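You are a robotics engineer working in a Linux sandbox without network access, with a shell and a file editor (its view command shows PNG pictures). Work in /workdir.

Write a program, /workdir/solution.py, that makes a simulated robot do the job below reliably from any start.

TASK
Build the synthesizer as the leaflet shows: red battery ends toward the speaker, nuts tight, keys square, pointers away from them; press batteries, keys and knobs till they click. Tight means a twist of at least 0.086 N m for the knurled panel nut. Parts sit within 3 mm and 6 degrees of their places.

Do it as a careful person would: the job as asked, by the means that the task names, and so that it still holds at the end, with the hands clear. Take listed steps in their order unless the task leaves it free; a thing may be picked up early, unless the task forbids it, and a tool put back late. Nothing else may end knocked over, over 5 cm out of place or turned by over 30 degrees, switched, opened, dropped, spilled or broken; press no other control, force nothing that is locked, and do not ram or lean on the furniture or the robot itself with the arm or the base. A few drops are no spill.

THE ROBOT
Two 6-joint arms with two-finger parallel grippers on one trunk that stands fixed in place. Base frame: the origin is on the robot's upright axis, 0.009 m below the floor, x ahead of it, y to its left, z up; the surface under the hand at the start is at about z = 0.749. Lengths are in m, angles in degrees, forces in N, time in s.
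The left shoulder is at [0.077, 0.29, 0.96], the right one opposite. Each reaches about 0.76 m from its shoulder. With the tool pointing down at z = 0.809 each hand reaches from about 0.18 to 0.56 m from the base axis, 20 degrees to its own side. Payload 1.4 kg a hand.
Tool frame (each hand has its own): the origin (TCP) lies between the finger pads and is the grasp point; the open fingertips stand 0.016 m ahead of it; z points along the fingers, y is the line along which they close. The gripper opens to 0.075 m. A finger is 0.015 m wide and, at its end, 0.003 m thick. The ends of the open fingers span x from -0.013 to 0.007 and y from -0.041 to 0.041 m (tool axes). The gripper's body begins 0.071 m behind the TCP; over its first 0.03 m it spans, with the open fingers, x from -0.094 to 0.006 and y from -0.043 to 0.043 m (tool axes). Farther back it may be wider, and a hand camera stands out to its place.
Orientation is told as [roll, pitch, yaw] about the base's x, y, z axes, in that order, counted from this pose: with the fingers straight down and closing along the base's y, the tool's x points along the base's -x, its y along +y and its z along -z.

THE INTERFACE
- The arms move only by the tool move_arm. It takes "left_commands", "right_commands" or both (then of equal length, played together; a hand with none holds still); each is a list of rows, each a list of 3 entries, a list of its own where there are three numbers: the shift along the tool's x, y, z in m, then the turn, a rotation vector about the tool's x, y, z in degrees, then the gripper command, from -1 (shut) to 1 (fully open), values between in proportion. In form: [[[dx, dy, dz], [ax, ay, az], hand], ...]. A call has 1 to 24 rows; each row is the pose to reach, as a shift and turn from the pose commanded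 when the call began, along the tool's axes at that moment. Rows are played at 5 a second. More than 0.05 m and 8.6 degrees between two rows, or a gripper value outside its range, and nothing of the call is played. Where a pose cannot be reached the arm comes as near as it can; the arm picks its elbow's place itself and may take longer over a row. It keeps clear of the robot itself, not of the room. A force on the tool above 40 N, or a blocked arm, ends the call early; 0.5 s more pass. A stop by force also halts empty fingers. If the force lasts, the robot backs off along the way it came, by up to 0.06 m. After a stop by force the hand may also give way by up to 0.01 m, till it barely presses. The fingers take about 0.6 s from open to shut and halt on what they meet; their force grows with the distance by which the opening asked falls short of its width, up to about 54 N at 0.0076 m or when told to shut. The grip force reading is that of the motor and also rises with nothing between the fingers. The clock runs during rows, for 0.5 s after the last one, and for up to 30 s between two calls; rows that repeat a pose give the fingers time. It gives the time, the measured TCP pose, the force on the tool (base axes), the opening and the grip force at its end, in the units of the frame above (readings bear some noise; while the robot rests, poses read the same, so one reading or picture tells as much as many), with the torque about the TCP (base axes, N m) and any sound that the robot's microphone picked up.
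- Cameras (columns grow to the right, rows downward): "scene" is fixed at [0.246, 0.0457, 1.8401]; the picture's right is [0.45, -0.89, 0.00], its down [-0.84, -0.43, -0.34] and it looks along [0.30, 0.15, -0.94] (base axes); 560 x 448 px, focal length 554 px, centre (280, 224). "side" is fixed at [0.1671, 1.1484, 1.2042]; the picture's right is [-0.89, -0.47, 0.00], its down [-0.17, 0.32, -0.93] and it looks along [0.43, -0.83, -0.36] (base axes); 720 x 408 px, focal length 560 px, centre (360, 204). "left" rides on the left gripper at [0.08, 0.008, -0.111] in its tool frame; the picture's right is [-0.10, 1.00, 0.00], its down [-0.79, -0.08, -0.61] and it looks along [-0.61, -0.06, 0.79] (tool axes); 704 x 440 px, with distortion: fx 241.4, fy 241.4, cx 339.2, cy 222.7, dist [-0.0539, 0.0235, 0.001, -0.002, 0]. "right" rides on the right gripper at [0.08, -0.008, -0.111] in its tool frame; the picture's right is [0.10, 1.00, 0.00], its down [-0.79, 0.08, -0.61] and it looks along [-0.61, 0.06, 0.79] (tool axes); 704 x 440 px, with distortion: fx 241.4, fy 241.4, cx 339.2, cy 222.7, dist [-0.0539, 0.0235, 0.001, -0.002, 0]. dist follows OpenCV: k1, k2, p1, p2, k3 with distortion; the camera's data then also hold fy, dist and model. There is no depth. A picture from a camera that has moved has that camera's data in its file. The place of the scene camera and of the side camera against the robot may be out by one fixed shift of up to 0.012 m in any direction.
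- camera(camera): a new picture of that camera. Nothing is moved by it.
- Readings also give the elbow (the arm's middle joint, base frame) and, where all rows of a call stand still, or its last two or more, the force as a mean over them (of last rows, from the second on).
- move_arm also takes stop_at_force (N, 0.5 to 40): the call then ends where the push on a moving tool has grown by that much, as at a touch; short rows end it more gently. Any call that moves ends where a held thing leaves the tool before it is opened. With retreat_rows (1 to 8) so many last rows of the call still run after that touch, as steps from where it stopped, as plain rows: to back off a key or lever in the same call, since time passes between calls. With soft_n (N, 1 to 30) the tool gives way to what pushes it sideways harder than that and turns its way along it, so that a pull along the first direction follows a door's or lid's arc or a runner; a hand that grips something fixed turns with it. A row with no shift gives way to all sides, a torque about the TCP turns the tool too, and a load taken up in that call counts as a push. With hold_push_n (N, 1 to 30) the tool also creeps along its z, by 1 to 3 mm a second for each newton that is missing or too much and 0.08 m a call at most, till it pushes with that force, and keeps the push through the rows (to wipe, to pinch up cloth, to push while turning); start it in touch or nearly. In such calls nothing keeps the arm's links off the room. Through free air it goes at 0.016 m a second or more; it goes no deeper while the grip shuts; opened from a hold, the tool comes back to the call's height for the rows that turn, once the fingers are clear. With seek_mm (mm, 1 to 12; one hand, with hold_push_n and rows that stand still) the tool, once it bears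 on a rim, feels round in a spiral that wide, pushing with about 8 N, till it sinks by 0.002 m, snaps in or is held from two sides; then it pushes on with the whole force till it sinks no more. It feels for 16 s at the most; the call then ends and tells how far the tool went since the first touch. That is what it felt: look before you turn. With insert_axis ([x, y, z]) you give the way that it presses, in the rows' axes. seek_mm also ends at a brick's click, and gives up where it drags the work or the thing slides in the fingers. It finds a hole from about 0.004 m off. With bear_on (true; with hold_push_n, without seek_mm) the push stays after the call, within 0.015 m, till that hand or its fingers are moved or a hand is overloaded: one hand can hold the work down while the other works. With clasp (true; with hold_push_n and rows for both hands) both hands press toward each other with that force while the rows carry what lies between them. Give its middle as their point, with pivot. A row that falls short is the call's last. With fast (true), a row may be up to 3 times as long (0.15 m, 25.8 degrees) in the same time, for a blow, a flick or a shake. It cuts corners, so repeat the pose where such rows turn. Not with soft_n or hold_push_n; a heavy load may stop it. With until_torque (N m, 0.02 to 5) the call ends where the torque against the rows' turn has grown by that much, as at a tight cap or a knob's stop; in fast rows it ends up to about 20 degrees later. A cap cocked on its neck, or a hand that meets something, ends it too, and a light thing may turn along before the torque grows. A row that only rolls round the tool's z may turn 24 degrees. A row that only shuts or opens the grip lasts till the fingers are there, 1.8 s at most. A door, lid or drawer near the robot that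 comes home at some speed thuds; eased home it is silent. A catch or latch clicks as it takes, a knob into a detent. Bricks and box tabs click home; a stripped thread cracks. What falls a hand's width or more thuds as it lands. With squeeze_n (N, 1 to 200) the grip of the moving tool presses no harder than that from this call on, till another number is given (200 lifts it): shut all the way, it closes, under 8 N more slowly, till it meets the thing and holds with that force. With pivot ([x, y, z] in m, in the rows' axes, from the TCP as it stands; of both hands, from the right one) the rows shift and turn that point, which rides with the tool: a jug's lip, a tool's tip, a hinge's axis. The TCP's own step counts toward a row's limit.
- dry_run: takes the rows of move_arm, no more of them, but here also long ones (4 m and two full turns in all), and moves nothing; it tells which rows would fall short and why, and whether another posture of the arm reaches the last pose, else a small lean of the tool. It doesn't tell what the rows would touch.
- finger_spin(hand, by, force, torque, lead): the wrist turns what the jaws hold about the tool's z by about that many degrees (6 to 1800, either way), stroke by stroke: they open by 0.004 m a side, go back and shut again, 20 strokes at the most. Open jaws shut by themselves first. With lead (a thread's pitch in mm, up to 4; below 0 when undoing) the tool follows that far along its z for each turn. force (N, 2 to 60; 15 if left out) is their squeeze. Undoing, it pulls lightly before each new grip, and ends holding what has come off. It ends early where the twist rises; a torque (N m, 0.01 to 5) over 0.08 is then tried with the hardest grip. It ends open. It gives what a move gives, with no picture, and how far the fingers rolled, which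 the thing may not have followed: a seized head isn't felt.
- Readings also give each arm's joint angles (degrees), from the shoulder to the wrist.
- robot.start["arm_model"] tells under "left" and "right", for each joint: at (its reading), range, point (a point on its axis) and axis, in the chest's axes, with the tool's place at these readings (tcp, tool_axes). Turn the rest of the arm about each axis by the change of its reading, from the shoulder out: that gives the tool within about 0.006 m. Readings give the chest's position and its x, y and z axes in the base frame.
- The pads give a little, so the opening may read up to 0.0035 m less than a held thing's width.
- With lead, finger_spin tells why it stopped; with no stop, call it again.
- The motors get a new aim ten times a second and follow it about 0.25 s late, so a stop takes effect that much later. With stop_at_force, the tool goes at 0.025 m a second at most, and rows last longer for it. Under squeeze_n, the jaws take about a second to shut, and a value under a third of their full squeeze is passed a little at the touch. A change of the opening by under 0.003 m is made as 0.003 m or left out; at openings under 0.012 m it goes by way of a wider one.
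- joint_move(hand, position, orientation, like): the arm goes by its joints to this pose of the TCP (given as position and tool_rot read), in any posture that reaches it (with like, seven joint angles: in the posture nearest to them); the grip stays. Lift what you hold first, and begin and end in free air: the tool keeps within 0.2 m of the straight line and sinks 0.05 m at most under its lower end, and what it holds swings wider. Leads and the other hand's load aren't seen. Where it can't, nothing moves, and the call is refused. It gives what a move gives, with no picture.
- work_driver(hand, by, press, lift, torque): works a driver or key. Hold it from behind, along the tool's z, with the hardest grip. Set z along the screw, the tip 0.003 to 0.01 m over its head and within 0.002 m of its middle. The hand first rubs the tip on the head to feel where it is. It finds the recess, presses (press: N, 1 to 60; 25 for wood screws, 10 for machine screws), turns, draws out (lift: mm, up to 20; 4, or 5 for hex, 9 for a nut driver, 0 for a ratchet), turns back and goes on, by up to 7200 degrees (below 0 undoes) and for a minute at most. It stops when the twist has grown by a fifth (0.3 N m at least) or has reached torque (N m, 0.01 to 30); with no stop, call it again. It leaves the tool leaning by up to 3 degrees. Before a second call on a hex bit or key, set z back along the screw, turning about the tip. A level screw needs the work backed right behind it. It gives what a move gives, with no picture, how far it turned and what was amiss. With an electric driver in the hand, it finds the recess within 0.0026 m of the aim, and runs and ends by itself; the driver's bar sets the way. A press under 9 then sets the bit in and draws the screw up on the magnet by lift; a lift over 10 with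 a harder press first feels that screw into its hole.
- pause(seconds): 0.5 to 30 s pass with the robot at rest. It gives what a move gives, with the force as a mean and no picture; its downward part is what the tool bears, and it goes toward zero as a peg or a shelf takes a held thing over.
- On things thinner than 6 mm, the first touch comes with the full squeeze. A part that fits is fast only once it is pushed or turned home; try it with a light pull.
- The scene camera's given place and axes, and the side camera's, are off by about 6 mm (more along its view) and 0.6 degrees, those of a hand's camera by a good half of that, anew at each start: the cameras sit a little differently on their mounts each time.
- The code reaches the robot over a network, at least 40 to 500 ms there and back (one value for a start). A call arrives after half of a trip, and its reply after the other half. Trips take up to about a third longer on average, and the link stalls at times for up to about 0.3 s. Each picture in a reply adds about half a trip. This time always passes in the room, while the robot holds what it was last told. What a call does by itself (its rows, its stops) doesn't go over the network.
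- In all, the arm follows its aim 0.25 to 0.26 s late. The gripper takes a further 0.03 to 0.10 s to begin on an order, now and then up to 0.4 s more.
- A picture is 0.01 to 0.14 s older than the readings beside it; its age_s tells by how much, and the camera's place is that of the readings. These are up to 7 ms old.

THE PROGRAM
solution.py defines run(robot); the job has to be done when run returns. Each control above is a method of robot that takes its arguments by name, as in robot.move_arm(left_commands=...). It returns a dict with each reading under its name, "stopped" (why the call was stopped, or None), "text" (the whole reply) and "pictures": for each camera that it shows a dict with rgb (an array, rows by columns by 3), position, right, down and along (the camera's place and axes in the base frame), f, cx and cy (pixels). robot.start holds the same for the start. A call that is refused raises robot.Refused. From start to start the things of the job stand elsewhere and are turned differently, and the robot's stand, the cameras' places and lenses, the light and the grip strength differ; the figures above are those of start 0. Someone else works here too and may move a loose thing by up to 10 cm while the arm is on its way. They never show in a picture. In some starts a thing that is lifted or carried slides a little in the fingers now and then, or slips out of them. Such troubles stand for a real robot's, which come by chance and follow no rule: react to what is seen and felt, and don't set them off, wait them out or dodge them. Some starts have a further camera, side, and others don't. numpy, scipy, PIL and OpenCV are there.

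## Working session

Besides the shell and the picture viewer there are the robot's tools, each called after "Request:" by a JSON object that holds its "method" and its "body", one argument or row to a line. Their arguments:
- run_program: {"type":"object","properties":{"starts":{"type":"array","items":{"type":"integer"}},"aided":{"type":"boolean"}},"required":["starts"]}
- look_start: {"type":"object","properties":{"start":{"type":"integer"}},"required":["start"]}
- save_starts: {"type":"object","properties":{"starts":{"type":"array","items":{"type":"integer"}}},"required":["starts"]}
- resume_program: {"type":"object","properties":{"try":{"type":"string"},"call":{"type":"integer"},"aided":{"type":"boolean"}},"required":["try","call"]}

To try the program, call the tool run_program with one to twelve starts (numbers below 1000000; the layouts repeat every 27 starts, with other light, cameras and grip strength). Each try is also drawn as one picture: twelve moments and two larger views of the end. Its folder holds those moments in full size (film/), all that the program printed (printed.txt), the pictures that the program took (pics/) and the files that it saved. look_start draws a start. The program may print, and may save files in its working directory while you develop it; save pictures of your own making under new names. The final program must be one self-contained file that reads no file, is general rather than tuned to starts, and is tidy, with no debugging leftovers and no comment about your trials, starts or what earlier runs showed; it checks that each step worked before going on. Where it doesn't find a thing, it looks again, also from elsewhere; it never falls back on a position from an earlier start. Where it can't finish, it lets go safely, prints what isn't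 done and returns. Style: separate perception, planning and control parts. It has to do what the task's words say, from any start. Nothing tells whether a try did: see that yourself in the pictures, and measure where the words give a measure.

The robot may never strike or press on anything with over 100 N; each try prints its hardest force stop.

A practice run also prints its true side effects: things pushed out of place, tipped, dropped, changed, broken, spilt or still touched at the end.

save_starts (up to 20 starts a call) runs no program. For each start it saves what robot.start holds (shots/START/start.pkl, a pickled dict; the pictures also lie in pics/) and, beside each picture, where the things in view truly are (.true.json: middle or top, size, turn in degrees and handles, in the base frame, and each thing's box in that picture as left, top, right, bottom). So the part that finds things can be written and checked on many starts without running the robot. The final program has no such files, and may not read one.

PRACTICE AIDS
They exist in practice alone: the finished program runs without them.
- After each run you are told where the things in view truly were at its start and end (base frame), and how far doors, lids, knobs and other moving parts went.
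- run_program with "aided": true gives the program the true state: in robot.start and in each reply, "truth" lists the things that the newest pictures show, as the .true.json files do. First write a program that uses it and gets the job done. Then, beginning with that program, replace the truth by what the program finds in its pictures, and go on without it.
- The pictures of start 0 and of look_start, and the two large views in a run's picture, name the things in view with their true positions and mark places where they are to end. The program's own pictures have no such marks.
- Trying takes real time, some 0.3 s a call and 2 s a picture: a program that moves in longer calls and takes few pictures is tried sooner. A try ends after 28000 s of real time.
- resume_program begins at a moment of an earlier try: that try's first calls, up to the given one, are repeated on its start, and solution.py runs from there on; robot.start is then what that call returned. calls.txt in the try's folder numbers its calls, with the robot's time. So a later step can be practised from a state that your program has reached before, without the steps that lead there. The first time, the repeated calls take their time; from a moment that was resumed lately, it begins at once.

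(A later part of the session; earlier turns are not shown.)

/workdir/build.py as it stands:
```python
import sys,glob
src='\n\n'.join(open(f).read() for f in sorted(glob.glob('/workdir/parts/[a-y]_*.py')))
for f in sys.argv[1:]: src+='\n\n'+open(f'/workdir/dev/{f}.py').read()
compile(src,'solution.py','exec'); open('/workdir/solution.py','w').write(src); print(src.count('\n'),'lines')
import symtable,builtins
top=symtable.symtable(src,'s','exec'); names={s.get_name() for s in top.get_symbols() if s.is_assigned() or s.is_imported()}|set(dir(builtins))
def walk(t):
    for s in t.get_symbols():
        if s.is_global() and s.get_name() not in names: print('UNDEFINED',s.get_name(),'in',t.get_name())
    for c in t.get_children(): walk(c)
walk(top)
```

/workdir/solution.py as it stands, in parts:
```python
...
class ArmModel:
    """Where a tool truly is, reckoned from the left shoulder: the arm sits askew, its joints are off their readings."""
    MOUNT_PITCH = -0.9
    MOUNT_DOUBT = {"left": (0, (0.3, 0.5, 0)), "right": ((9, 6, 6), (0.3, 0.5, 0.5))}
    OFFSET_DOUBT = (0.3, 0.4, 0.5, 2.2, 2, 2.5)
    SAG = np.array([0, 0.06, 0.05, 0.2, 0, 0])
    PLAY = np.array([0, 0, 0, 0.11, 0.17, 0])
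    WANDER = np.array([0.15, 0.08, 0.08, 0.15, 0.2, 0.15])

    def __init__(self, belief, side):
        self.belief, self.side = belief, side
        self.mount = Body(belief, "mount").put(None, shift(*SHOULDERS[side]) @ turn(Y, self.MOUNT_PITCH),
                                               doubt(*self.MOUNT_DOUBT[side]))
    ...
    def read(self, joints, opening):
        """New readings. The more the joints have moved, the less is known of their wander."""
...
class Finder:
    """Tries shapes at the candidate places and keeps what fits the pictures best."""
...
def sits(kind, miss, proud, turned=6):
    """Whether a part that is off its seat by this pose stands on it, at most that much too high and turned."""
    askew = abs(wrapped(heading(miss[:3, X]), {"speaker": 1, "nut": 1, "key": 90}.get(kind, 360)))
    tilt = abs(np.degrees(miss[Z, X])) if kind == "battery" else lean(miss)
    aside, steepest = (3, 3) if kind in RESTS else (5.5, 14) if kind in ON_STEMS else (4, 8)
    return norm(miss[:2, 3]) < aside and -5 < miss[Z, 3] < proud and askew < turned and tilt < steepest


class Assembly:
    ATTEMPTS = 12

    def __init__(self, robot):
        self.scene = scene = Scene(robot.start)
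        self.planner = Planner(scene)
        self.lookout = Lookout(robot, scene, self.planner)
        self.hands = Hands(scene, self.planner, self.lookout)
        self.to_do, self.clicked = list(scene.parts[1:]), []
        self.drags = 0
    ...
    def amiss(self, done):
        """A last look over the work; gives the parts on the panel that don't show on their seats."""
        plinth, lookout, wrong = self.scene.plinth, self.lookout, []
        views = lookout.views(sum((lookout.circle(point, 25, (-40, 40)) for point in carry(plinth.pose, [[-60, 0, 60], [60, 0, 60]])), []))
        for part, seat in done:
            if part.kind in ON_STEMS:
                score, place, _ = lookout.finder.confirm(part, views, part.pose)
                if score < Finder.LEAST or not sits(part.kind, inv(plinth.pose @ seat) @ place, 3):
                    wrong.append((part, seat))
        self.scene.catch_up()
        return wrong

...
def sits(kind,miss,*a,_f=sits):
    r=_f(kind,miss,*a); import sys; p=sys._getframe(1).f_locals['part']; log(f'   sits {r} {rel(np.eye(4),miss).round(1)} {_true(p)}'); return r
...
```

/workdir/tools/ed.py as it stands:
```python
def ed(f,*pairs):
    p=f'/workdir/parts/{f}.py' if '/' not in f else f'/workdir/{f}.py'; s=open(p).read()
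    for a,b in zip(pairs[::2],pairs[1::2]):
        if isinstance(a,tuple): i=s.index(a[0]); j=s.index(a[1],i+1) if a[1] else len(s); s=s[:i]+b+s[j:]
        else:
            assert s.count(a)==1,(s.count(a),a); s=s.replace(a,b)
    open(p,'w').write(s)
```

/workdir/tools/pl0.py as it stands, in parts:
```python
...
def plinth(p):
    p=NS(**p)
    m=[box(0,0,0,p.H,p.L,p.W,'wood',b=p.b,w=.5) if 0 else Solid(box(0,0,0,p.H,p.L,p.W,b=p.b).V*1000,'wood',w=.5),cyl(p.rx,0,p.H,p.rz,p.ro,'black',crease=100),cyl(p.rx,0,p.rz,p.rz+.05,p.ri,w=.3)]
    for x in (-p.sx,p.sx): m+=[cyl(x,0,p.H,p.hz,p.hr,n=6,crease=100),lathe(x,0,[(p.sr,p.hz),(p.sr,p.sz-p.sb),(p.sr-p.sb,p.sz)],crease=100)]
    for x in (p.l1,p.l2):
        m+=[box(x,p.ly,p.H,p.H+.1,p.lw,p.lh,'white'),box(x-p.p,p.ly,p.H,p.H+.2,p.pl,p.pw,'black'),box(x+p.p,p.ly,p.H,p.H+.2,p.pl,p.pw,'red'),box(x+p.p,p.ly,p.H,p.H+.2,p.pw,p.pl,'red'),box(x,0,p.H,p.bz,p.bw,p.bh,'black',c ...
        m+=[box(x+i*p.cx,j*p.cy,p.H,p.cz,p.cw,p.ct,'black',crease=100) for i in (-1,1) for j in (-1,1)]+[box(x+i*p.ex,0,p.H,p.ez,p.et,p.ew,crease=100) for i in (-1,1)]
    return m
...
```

```bash
cd /workdir && cat parts/f_plan.py; cat dev/job.py dev/verdict.py; cat tools/ed.py
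```

```text
# =============================================================================
# Planning: which hand takes a part how, and whether it is set down on the way
# =============================================================================

JOINT_LOW, JOINT_HIGH = np.array([-100, -60, 27, -86, -86, -115]), np.array([100, 112, 160, 86, 86, 115])
# Corners of camera and gripper, and the wrist, as balls in the tool's frame: x, y, z, radius.
OUTERMOST = np.array([[102, 20, -136, 0], [102, -20, -136, 0], [-94, 43, -71, 0], [-94, -43, -71, 0], [-44, 0, -166, 28]])
CHEST_FRONT = 175
INWARD_SWING = 67
TABLE_BEFORE_TRAYS = 150
WISHED_STATIONS = np.array([(300, 0), (400, 300), (400, -300)])
# How far off its seat the panel rests on top of the stems instead of sinking over them.
BETWEEN_HOLES = (-60, -12, 12, 60)
# How far the hand may tilt, camera down and camera up, as it stands a small part on the table.
FLATTEST = (-46, 38)
JAW_PLAY = 12
HOVER = 35

# grips: tool poses in the part's frame; eased: the same, no flatter than the table allows;
# clumsy: the further cost of fitting the part with that grip.
Grasps = namedtuple("Grasps", "grips eased width opening cost clumsy")
Move = namedtuple("Move", "cost side grasp goal final")


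def pinches(places, width, cost=0.0, steepest=50, overlap=4.5, play=JAW_PLAY, clumsy=0.0):
    """Grasps that close along the y of each place, from all tilts about that line."""
    tilts = np.arange(-steepest, steepest + 1, 5 if steepest <= 60 else 10)
    grips, eased = (combine(places, turn(Y, angles), FINGERS_DOWN, shift(z=overlap - FINGERTIP))
                    for angles in (tilts, tilts if steepest <= 60 else tilts.clip(*FLATTEST)))
    toppling = np.interp(abs(tilts - tilts.clip(*FLATTEST)), [22, 32, 42, 52], [0, 2, 4, 8])
    cost = np.add.outer(np.broadcast_to(cost, len(places)), (abs(tilts) - 45).clip(0) / 10 + toppling).ravel()
    width, opening, clumsy = (np.repeat(np.broadcast_to(value, len(places)), len(tilts))
                              for value in (width, min(width + play, 75), clumsy))
    return Grasps(grips, eased, width, opening, cost, clumsy)


@functools.cache
def grasps_for(kind):
    round_about, square, both_ways = (turn(Z, np.arange(0, 360, step)) for step in (15, 90, 180))
    if kind == "plinth":
        families = [pinches(combine(shift(HOLDERS[1] + 17, 0, 26.5), both_ways), 21, steepest=30)]
    elif kind == "battery":
        rolls = np.arange(-30, 31, 10)
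        families = [pinches(combine(turn(X, rolls), shift(z=1), both_ways), 14, np.repeat(abs(rolls) / 15, 2)),
                    pinches(combine(shift(z=1), turn(Z, [90, 270])), 50, 3, clumsy=np.inf)]
    elif kind == "board":
        switches = combine(shift([-40, 0, 40], -14, 8.5), square)
        stems = combine(shift(*np.transpose(KEY_PLACES + list(KNOB_PLACES.values())), 19), round_about)
        families = [pinches(switches, 13.4, abs(switches[:, X, 3]) / 30, 55, clumsy=abs(switches[:, X, 3]) / 13),
                    pinches(stems, 6, 3 + abs(stems[:, X, 3]) / 15, 55, 4, play=16, clumsy=3)]
    elif kind == "panel":
        rolled = [shift(y=29 * np.sign(roll)) @ turn(X, roll) @ shift(y=-29 * np.sign(roll)) for roll in range(-8, 9, 4)]
        places = combine(shift(np.arange(-100, 101, 20), 0, 3), rolled, both_ways)
        flat = pinches(combine(shift(np.arange(-60, 61, 10), 0, 0.5), both_ways), 58, steepest=25, overlap=0)
        slant, off_centre = abs(flat.grips[:, Z, X]), abs(flat.grips[:, X, 3])
        off_floor = shift(z=5.6 * slant) @ flat.grips
        families = [pinches(places, 58, (places[:, X, 3] / 55) ** 2 + lean(places) / 4, 50, overlap=6),
                    flat._replace(grips=off_floor, eased=off_floor, cost=(2 + (off_centre / 40) ** 2) * (1 + 3 * slant))]
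    elif kind == "speaker":
        families = [pinches(combine(shift(z=4.5), round_about), 40, steepest=150, overlap=2.5)]
    else:
        families = [pinches(square if kind == "key" else round_about, 17.5, steepest=150, overlap=2.5)]
    return joined(*families)


def grasps_at(part):
    """As a last resort, a small part is also taken from above however it lies, and the pads square it."""
    if part.kind not in ON_STEMS:
        return grasps_for(part.kind)
    rough = pinches(turn(Z, range(0, 360, 30)), 15, 40, overlap=2.5, play=22, clumsy=np.inf)
    return joined(grasps_for(part.kind), rough._replace(grips=inv(part.pose) @ shift(*part.pose[:3, 3]) @ rough.grips))


def joined(*families):
    return Grasps(*(np.concatenate(field) for field in zip(*families)))


def shortlist(cost):
    """The cheapest few, and a sample of the others that aren't much dearer."""
    order = np.argsort(cost)
    others = order[30:][cost[order[30:]] < cost.min() + 7]
    return np.r_[order[:30], others[::len(others) // 30 + 1]]


def pick_out(grasps, which):
    return Grasps(*(field[which] for field in grasps))


class Planner:
    RELAY_COST, PROPPING_COST = 1.8, 2.5

    def __init__(self, scene):
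        self.scene = scene
        self.obstructed = []

    def strain(self, side, tools):
        """How near tool poses bring an arm to its limits; inf where it can't go."""
        joints = self.scene.arms[side].reading_for(tools)
        room = np.nan_to_num(np.minimum(joints - JOINT_LOW, JOINT_HIGH - joints), nan=-1)
        room[..., 0] = np.minimum(room[..., 0], 3 * (INWARD_SWING + joints[..., 0] * np.sign(SHOULDERS[side][Y])))
        hindmost = (carry(inv(self.scene.arms[side].askew) @ tools, OUTERMOST[:, :3])[..., X] - OUTERMOST[:, 3]).min(-1)
        cost = np.exp(-room.clip(0) / 10).sum(-1) + ((75 - joints[..., 2]).clip(0) / 30) ** 2
        cost += 1.5 * np.exp((CHEST_FRONT - hindmost).clip(None, 0) / 15)
        return np.where((room.min(-1) > 0) & (hindmost > CHEST_FRONT), cost, np.inf)

    def crowding(self, tools, openings, without):
        """How near the open hand comes to things at these poses; inf where more than a fingertip would meet them."""
        points, room = hand_points(openings)
        gap = self.scene.gaps(carry(tools, points).reshape(-1, 3), 14, without).reshape(room.shape) - room
        cost = 0.05 * np.exp(-gap.clip(0) / 2).sum(1) + 10 * (0.3 - gap.min(1)).clip(0)
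        return np.where(((gap < 0) & (room > 2)).any(1), np.inf, cost)

    def effort(self, side, places, grips, openings, without, steep):
        """The cost of holding a part with each grip (columns) at each place (rows)."""
        tools = combine(places, grips)
        cost = self.strain(side, tools) + (np.degrees(np.arccos(-tools[:, Z, Z].clip(-1, 1))) / steep) ** 2
        cost[tools[:, Z, Z] > -0.5] = np.inf
        able = np.isfinite(cost)
        cost[able] += self.crowding(tools[able], np.resize(openings, len(tools))[able], without)
        return cost.reshape(-1, len(grips))

    def free_room(self, without, over_low_things=False):
        """A function that tells how far points lie from the nearest thing, tray rim or edge of the table."""
        cell, corner = 4, SEARCHED[0]

        def cells(points):
            return np.rint((points[..., :2] - corner) / cell).astype(np.int32)

        free = np.zeros(cells(SEARCHED[1])[::-1], np.uint8)
        rims = [carry(tray.pose @ shift(-ahead), tray.shape.solids[0].points)
                for ahead in (0, TABLE_BEFORE_TRAYS) for tray in self.scene.trays if tray.parent]
        cv2.fillConvexPoly(free, cv2.convexHull(cells(np.vstack(rims))), 1)
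        for body in self.scene.known(without):
            for solid in body.shape.solids:
                is_floor = body.kind == "tray" and solid.colour != "pine"
                if not over_low_things or body.kind in LONG_KINDS and not is_floor:
                    cv2.drawContours(free, [cv2.convexHull(cells(carry(body.pose, solid.points)))], 0, 0, 1 if is_floor else -1)
        for points in self.obstructed:
            cv2.fillConvexPoly(free, cv2.convexHull(cells(points)), 0)
        room = cell * cv2.distanceTransform(np.pad(free[1:-1, 1:-1], 1), cv2.DIST_L2, 3).T
        return lambda points: room[tuple(np.moveaxis(cells(points).clip(0, np.subtract(room.shape, 1)), -1, 0))]

    def spots(self, part, yaw, room):
        """Upright poses all over the table for a part with this yaw, and the room that each has around it."""
        x, y = np.mgrid[220:560:12, -420:620:12].reshape(2, -1)
        low, high = part.shape.points.min(0), part.shape.points.max(0)
        places = shift(x, y, self.scene.floor(np.c_[x, y], part) - low[Z]) @ turn(Z, yaw)
        footprint = itertools.product(*(np.linspace(a, b, 2 + int((b - a) / 25)) for a, b in zip(low[:2], high)), [0])
        return places, room(carry(places, list(footprint))).min(1)

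    def stations(self, part, over_low_things=False):
        """Free poses to set a part down at, before either arm and between the two."""
        room, result = self.free_room(part, over_low_things), []
        for yaw in range(0, 360, 30):
            places, margin = self.spots(part, yaw, room)
            cost = norm(places[:, :2, 3] - WISHED_STATIONS[:, None], axis=2) + 4 * (45 - margin).clip(0) + 1000 * (margin < 16)
            result += [places[index] for index in np.unique(cost.argmin(1)) if margin[index] >= 16]
        return np.reshape([self.propped(part, place) for place in result] if over_low_things else result, (-1, 4, 4))

    def propped(self, part, place):
        """A flat part's place, raised onto the highest thing under it."""
        slab = part.shape.solids[0].points
        tops = [carry(body.pose, body.shape.points)[:, Z].max() for body in self.scene.known(part) if body.kind not in LONG_KINDS
                and in_bounds(carry(inv(place), body.pose[:3, 3])[:, :2], slab[:, :2], body.shape.radius)[0]]
        return shift(z=max([*tops, *self.scene.floor(carry(place, slab), part)]) - place[Z, 3]) @ place

    def work_places(self):
        """Poses for the plinth, best first, at which both hands reach its parts and can stand over its studs."""
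        plinth = self.scene.plinth
        room, options = self.free_room(plinth), []
        for yaw in range(-135, -44, 15):
            places, margin = self.spots(plinth, yaw, room)
            marks = carry(places, [[STUDS[0], 0, 0], [STUDS[1], 0, 0], [0, 0, 0]])[..., :2]
            left, right = (norm(marks - shoulder[:2], axis=2) for shoulder in SHOULDERS.values())
            cost = (10 * (np.minimum(left, right) - 420).clip(0).sum(1) + 3 * (left[:, 2] - 400).clip(0) + right[:, 2]
                    + 10 * (290 - marks[..., X]).clip(0).sum(1) + 6 * (45 - margin).clip(0) + 1000 * (margin < 16))
            options.append((cost.min() + 2 * abs(yaw + 90), places[cost.argmin()]))
        options.sort(key=lambda option: option[0])
        return np.array([place for cost, place in options if cost < options[0][0] + 40])

    def next_move(self, part, goals, shunned=()):
        """The cheapest way to bring a part to one of its goals, or else to a station from which that is easier."""
        grasps = grasps_at(part)
        take, seat, moves = {}, {}, []
        steep = 22 if part.shape.radius > 20 else 14
        camera_heights = (grasps.grips @ self.scene.mounts["left"])[:, Z, 3]
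        clumsy = grasps.clumsy + ((110 - camera_heights).clip(0) / 20) ** 2
        for side in SHOULDERS:
            take[side] = self.effort(side, part.pose, grasps.grips, grasps.opening, None, 45)[0] + grasps.cost
            for tool in shunned:
                take[side] += 4 * np.exp(-3 * ((part.pose @ grasps.grips - tool)[:, :3, :3] ** 2).sum((1, 2)))
            seat[side] = self.effort(side, shift(z=2) @ goals, grasps.grips, grasps.opening - 4, part, steep) + clumsy
            moves.append(self.cheapest(side, grasps, goals, take[side] + seat[side] + 5 * (lean(part.pose) > 15), True))
        if min(move.cost for move in moves) > self.RELAY_COST + 1:
            moves += self.relays(part, grasps, take, {side: seat[side].min(0) + grasps.cost for side in SHOULDERS})
        return min(moves, key=lambda move: move.cost)

    def relays(self, part, grasps, take, finish):
        """Each hand's best move to a station, given what each grasp costs now and at the goal."""
        stations, board = self.stations(part), self.scene.board
        if lean(part.pose) > 45:
            stations = stations[self.scene.plinth.shape.distance(carry(inv(self.scene.plinth.pose), stations[:, :3, 3]), 99) > 70]
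        if part is self.scene.panel:
            stations = np.vstack([stations, board.pose @ shift(BETWEEN_HOLES, 0, board.shape.points[:, Z].max())])
        level = len(stations)
        if part.kind in RESTS:
            stations = np.vstack([stations, self.stations(part, True)])
        if not len(stations):
            return
        onward = np.full(len(stations), 30.0)
        for side in SHOULDERS:
            best = shortlist(finish[side])
            retake = self.effort(side, stations, grasps.grips[best], grasps.opening[best], part, 45)
            onward = np.minimum(onward, (retake + finish[side][best]).min(1))
        onward[level:] += self.PROPPING_COST
        for side in SHOULDERS:
            best = shortlist(take[side])
            lay = self.effort(side, stations, grasps.eased[best], grasps.opening[best], part, 60)
            total = take[side][best] + lay + onward[:, None] + self.RELAY_COST
            yield self.cheapest(side, pick_out(grasps, best), stations, total, False)

    def cost_from(self, place, part, goals):
        """What the next move would cost if the part lay at that place."""
        was, part.local = part.local, inv(part.parent.pose) @ place
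        cost = self.next_move(part, goals).cost
        part.local = was
        return cost

    def set_aside(self, part, taken):
        """Where a held part goes after a setback: back where it was taken, or a flat one to the handiest free place."""
        if part.kind in RESTS:
            stations = self.stations(part)
            cost = self.effort(taken.side, stations, taken.grasp.grips[None], taken.grasp.opening, part, 60)
            if np.isfinite(cost).any():
                return taken._replace(goal=stations[cost.argmin()])
        return taken

    def drag(self, part, goals, distance):
        """How a corner of the shut fingertips, set into a hole, draws the panel off the plinth's side, or else nearer and round.

        The cost is mostly that of the move that follows.
        """
        plinth, holes, moves = self.scene.plinth, np.array([(*hole, 3) for hole in [*KEY_PLACES, *KNOB_PLACES.values()]]), []
        hemmed_in = plinth.shape.distance(carry(inv(plinth.pose) @ part.pose, holes * [1.8, 2.1, 0]), 20).min() < 12
        for side, shoulder in SHOULDERS.items():
            if hemmed_in:
                edge = -np.sign((inv(part.pose) @ plinth.pose)[Y, 3])
                step, used = shift(y=15 * edge), abs(holes[:, X]) < 30
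            else:
                end, edge = unit(carry(inv(part.pose), shoulder)[0, :2])
                step = shift(distance * end, distance * edge) @ turn(Z, 8.5 * np.tanh(6 * end * edge))
                used = holes[:, X] * np.sign(end) > 50
            swung = part.pose @ np.array([np.eye(4), step, step @ step])
            places = combine(shift(*holes[used].T), turn(Z, range(0, 360, 15)))
            touches = pinches(places, 0, 4 * (places[:, Y, 3] * edge > 0), overlap=0, play=0)
            touches = touches._replace(grips=touches.grips @ shift(5.3 * np.sign(touches.grips[:, Z, X].round(3))))
            cost = self.effort(side, swung[:2], touches.grips, 0, part, 60).sum(0) + touches.cost
            after = min(self.cost_from(swung[1], part, goals), self.cost_from(swung[2], part, goals) + 1.5, 30)
            moves.append(self.cheapest(side, touches, swung[1:], 0.3 * cost[None] + after, False))
        return min(moves, key=lambda move: move.cost)

    def fingertips_on(self, part):
        """How shut fingertips best stand on the top of a part."""
        top = shift(*part.pose[:2, 3], carry(part.pose, part.shape.solids[0].points)[:, Z].max())[None]
        touches = pinches(turn(Z, range(0, 360, 15)), 0, steepest=20, overlap=-1.5, play=0)
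        moves = []
        for side, shoulder in SHOULDERS.items():
            askew = abs(wrapped(heading(-touches.grips[:, :3, X]) - heading(top[0, :3, 3] - shoulder)))
            cost = self.effort(side, top, touches.grips, 0, part, 10) + askew / 60 + norm(top[0, :3, 3] - shoulder) / 200
            moves.append(self.cheapest(side, touches, top, cost, True))
        return min(moves, key=lambda move: move.cost)

    def beside(self, side, tool, height):
        """A tool pose near this one at which a long load, that much higher, doesn't hide the plinth from the camera."""
        across = self.scene.plinth.pose[:3, Y]
        offsets = np.outer([55, 40, -55, -40, 25, -25, 0], across) * (-1 if across @ tool[:3, X] > 0.3 else 1)
        tools = shift(*offsets.T) @ tool
        return tools[np.argmin(self.strain(side, shift(z=height) @ tools).clip(0, 9) + np.arange(len(tools)) / 2)]

    def vantage(self, side, target, swing, slant):
        """A tool pose from which the camera sees a point well, about that far aside and off the vertical; and its cost."""
        height = max(self.scene.table.pose[Z, 3] + 100, target[Z] + 65)
        above = shift(*target[:2], height) @ turn(Z, heading(target - SHOULDERS[side]))
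        x, y = np.mgrid[-240:61:20, -100:101:20].reshape(2, -1)
        tools = combine(above, shift(x, y), turn(Z, range(-80, 81, 20)), turn(Y, range(-40, 9, 8)), FINGERS_DOWN)
        tools = np.vstack([tools, combine(above, shift(x, y), turn(Y, [-30, -15]), turn(Z, [-45, 45]), FINGERS_DOWN)])
        cameras = tools @ self.scene.mounts[side]
        seen = carry(inv(cameras), target)[:, 0]
        wanted = (above @ turn(Z, swing) @ turn(Y, -slant))[:3, Z]
        cost = (self.strain(side, tools) + norm(seen, axis=1) / 100 + 3 * norm(unit(cameras[:, :3, 3] - target) - wanted, axis=1)
                + 2 * norm(unit(seen)[:, :2] - [0, -0.35], axis=1) + 20 * (abs(unit(seen)[:, Y] + 0.36) - 0.16).clip(0))
        return cost.min(), tools[cost.argmin()]

    @staticmethod
    def cheapest(side, grasps, places, cost, final):
        place, grasp = np.unravel_index(cost.argmin(), cost.shape)
        return Move(cost[place, grasp], side, pick_out(grasps, grasp), places[place], final)
_job_run=_final_run
def _ypr(T): return Rotation.from_matrix(T[:3,:3]).as_euler('ZYX',True).round(1)
def _true(b):
    c=[t for t in _TR[0] or [] if b.name in t['name']]
    if not c or not b.parent: return ''
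    t=min(c,key=lambda t:norm(tpose(t)[:3,3]-b.pose[:3,3])); return f"[true d {(b.pose[:3,3]-tpose(t)[:3,3]).round(1)} yaw {wrapped(heading(b.pose[:,0])-t['yaw']):.1f} tilt {t['tilt']}]"
_TR=[None]; _SPY=[None]; _A=[None]
def _body(b): return f"{b.name} in {getattr(b.parent,'name',getattr(b.parent,'side',None))} {b.local[:3,3].round(1)} {_ypr(b.local)}"
def _fmt(a):
    if isinstance(a,Body): return a.name
    if isinstance(a,Move): return f"Move({a.cost:.1f} {a.side} w{a.grasp.width:.0f} t{180-lean(a.grasp.grips):.0f} x{a.grasp.grips[0,3]:.0f} {'final' if a.final else 'relay'} to {a.goal[:3,3].round()} {heading(a.goal[:,0]):.0f})"
    if isinstance(a,(bool,np.bool_,int,str)): return str(a)
    if isinstance(a,float): return f'{a:.1f}'
    if isinstance(a,np.ndarray) and a.ndim==1: return str(a.round(1))
    return ''
def _wrap(cls,name,pre=False,post=None):
    f=getattr(cls,name)
    def g(self,*a,**k):
        if pre: log(f'> {name}',*map(_fmt,a),f"#{_SPY[0].n} t{_SPY[0].last['time']:.0f}")
        try: r=f(self,*a,**k)
        except (Setback,Lost) as e:
            if not hasattr(e,'seen'): e.seen=1; log('!!',name,type(e).__name__,e,f'#{_SPY[0].n}')
            raise
        if post: log(f'   {name}',_fmt(r),post(self,*a))
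        return r
    setattr(cls,name,g)
def _after_survey(self): return ''.join(f'\n      {_body(b)} {_true(b)}' for b in self.scene.trays+self.scene.parts)
for _n in ('bring_plinth','install'): _wrap(Assembly,_n,True)
_wrap(Assembly,'plan')
def sits(kind,miss,*a,_f=sits):
    r=_f(kind,miss,*a); import sys; p=sys._getframe(1).f_locals['part']; log(f'   sits {r} {rel(np.eye(4),miss).round(1)} {_true(p)}'); return r
_wrap(Assembly,'amiss',True)
for _n in ('pick','lay','drag','fit','push_home','tighten','recover'): _wrap(Hands,_n,True,(lambda *a:'') if _n in('fit','push_home') else None)
_wrap(Hands,'see_load',post=lambda s,arm,shot:rel(np.eye(4),arm.load.local@s.taken_from.grasp.grips).round(1))
_wrap(Lookout,'survey',True,_after_survey)
_wrap(Lookout,'inspect',True,lambda s,p,*a:_body(p)+_true(p))
_wrap(Finder,'long_thing',post=lambda s,b,*a:_body(b))
def _rub(self,tool,a,b,_f=Arm.rub):
    _f(self,tool,a,b); log('   rub',(self.model.pose-tool)[:3,3].round(1))
Arm.rub=_rub
_wrap(Arm,'grip',post=lambda *a:'')
_wrap(Arm,'press',post=lambda s,f:f'snapped {s.snapped}')
_wrap(Arm,'wrench',post=lambda s,*a:f"lag {(s.aim-s.model.reading)[5]:.1f} T {s.scene.readings[s.side+'_ft_torque']}")
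def _ease(self,tool,mm=8,_f=Arm.ease):
    r=_f(self,tool,mm)
    import sys; L=sys._getframe(1).f_locals
    if mm<8 or norm(r)>2: log('   ease',mm,r.round(1),f"o{L['offset']}" if 'offset' in L else '')
    return r
Arm.ease=_ease
_CAP=4300
def _track(self,shot,body,*a,_f=Scene.track,**k):
    r=_f(self,shot,body,*a,**k); import sys
    if body.kind!='fingers' and sys._getframe(1).f_code.co_name not in('views','follow','long_thing'):
        f=r or self.measure(shot,body); log(f"     see #{_SPY[0].n} {body.kind} {'' if r else 'NO '}{f.score:.2f}/{f.share:.2f}")
    return r
Scene.track=_track
def _sight(self,part,views,count,near,rise,_f=Finder.sightings):
    r=_f(self,part,views,count,near,rise); log('     sight',part.name,round(rise),*[f'{s.score:.2f}@{s.place[0,3]:.0f},{s.place[1,3]:.0f},t{lean(s.place):.0f}' for s in sorted(r,key=lambda s:-s.score)[:count+1]]); return r
Finder.sightings=_sight
def _init(self,robot,_f=Assembly.__init__): _A[0]=self; _f(self,robot)
Assembly.__init__=_init
_SF=[]
def _shot(s,side,d,_f=Scene.shot):
    if not _SF: _SF.append(open('states.pkl','wb'))
    names={id(b):i for i,b in enumerate(s.belief.members)}
    pickle.dump((_SPY[0].n,[s.belief.covariance]+[(names.get(id(b.parent)),b.local) if hasattr(b,'local') else (b.errors,b.reading,b.opening) for b in s.belief.members]),_SF[0]); _SF[0].flush()
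    return _f(s,side,d)
Scene.shot=_shot
def _install(self,part,seat,*a,_f=Assembly.install):
    try: _f(self,part,seat,*a)
    except Lost:
        if part.kind not in('nut','knob','key'): raise
        log('!! SKIPPED',part.name); print('SKIPPED',part.name); self.to_do.remove(part); part.parent=part.parent or self.scene.table
Assembly.install=_install; Assembly.ATTEMPTS=8
def main(robot):
    _SPY[0]=robot; cam=robot.camera
    def camera(**k):
        if robot.last['time']>_CAP: raise KeyError('TIME')
        r=cam(**k); _TR[0]=r.get('truth'); return r
    robot.camera=camera
    _job_run(robot); log('LEFT',len(_A[0].to_do))
def _verdict():
    seen={}
    for t in _TL[-4:]:
        P=[x for x in t or [] if 'panel' in x['name'] and 'nut' not in x['name']]
        for x in t if P else []:
            p=carry(inv(tpose(P[0])),np.multiply(x['centre'],1000))[0]; k='K' if 'knob' in x['name'] else 'k' if 'key' in x['name'] else 'n' if 'nut' in x['name'] else ''
            if abs(p[0])<130 and abs(p[1])<30 and p[2]>0 and k: seen[(k,round(p[0]/20))]=(wrapped(x['yaw']-P[0]['yaw'],{'K':360,'k':90,'n':1}[k]),p[2])
    return ' '.join(f'{k[0]}{v[0]:+.0f}/{v[1]:.0f}' for k,v in sorted(seen.items()))
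_TL=[]
def _shoot(self,arm,_f=Lookout.shoot):
    r=_f(self,arm); _TL.append(_TR[0]); return r
Lookout.shoot=_shoot
def _amiss(self,*a,_f=Assembly.amiss):
    r=_f(self,*a); log('VERDICT',_verdict()); return r
Assembly.amiss=_amiss
def ed(f,*pairs):
    p=f'/workdir/parts/{f}.py' if '/' not in f else f'/workdir/{f}.py'; s=open(p).read()
    for a,b in zip(pairs[::2],pairs[1::2]):
        if isinstance(a,tuple): i=s.index(a[0]); j=s.index(a[1],i+1) if a[1] else len(s); s=s[:i]+b+s[j:]
        else:
            assert s.count(a)==1,(s.count(a),a); s=s.replace(a,b)
    open(p,'w').write(s)
```

```bash
cd /workdir && python - <<'E'
exec(open('tools/ed.py').read())
ed('c_track','OFFSET_DOUBT = (0.3, 0.4, 0.5, 2.2, 2, 2.5)','OFFSET_DOUBT = (0.3, 0.4, 0.5, 3, 2.5, 3)')
ed('h_job','''                if score < Finder.LEAST or not sits(part.kind, inv(plinth.pose @ seat) @ place, 3):
''','''                proud = 5 if part in self.clicked else 3
                if score < Finder.LEAST or not sits(part.kind, inv(plinth.pose @ seat) @ place, proud):
''','ATTEMPTS = 12','ATTEMPTS = 15')
E
python build.py && python -m pyflakes solution.py 2>&1 | head; awk 'length>130' solution.py | wc -l; grep -n "open(\|pickle\|truth\|print(" solution.py; cp -r parts /tmp/parts_035; df -h /workdir | tail -1
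```

```text
2283 lines
python3.13: No module named pyflakes
1
2169:                print(f"The {part.name} has clicked home, but doesn't show square on its seat.")
2278:        print(f"Stopped: {reason}. Not done:", ", ".join(part.name for part in assembly.to_do))
2283:        print("The hand could not be parked:", reason)
/dev/vda        252G   12G   70G  15% /
```

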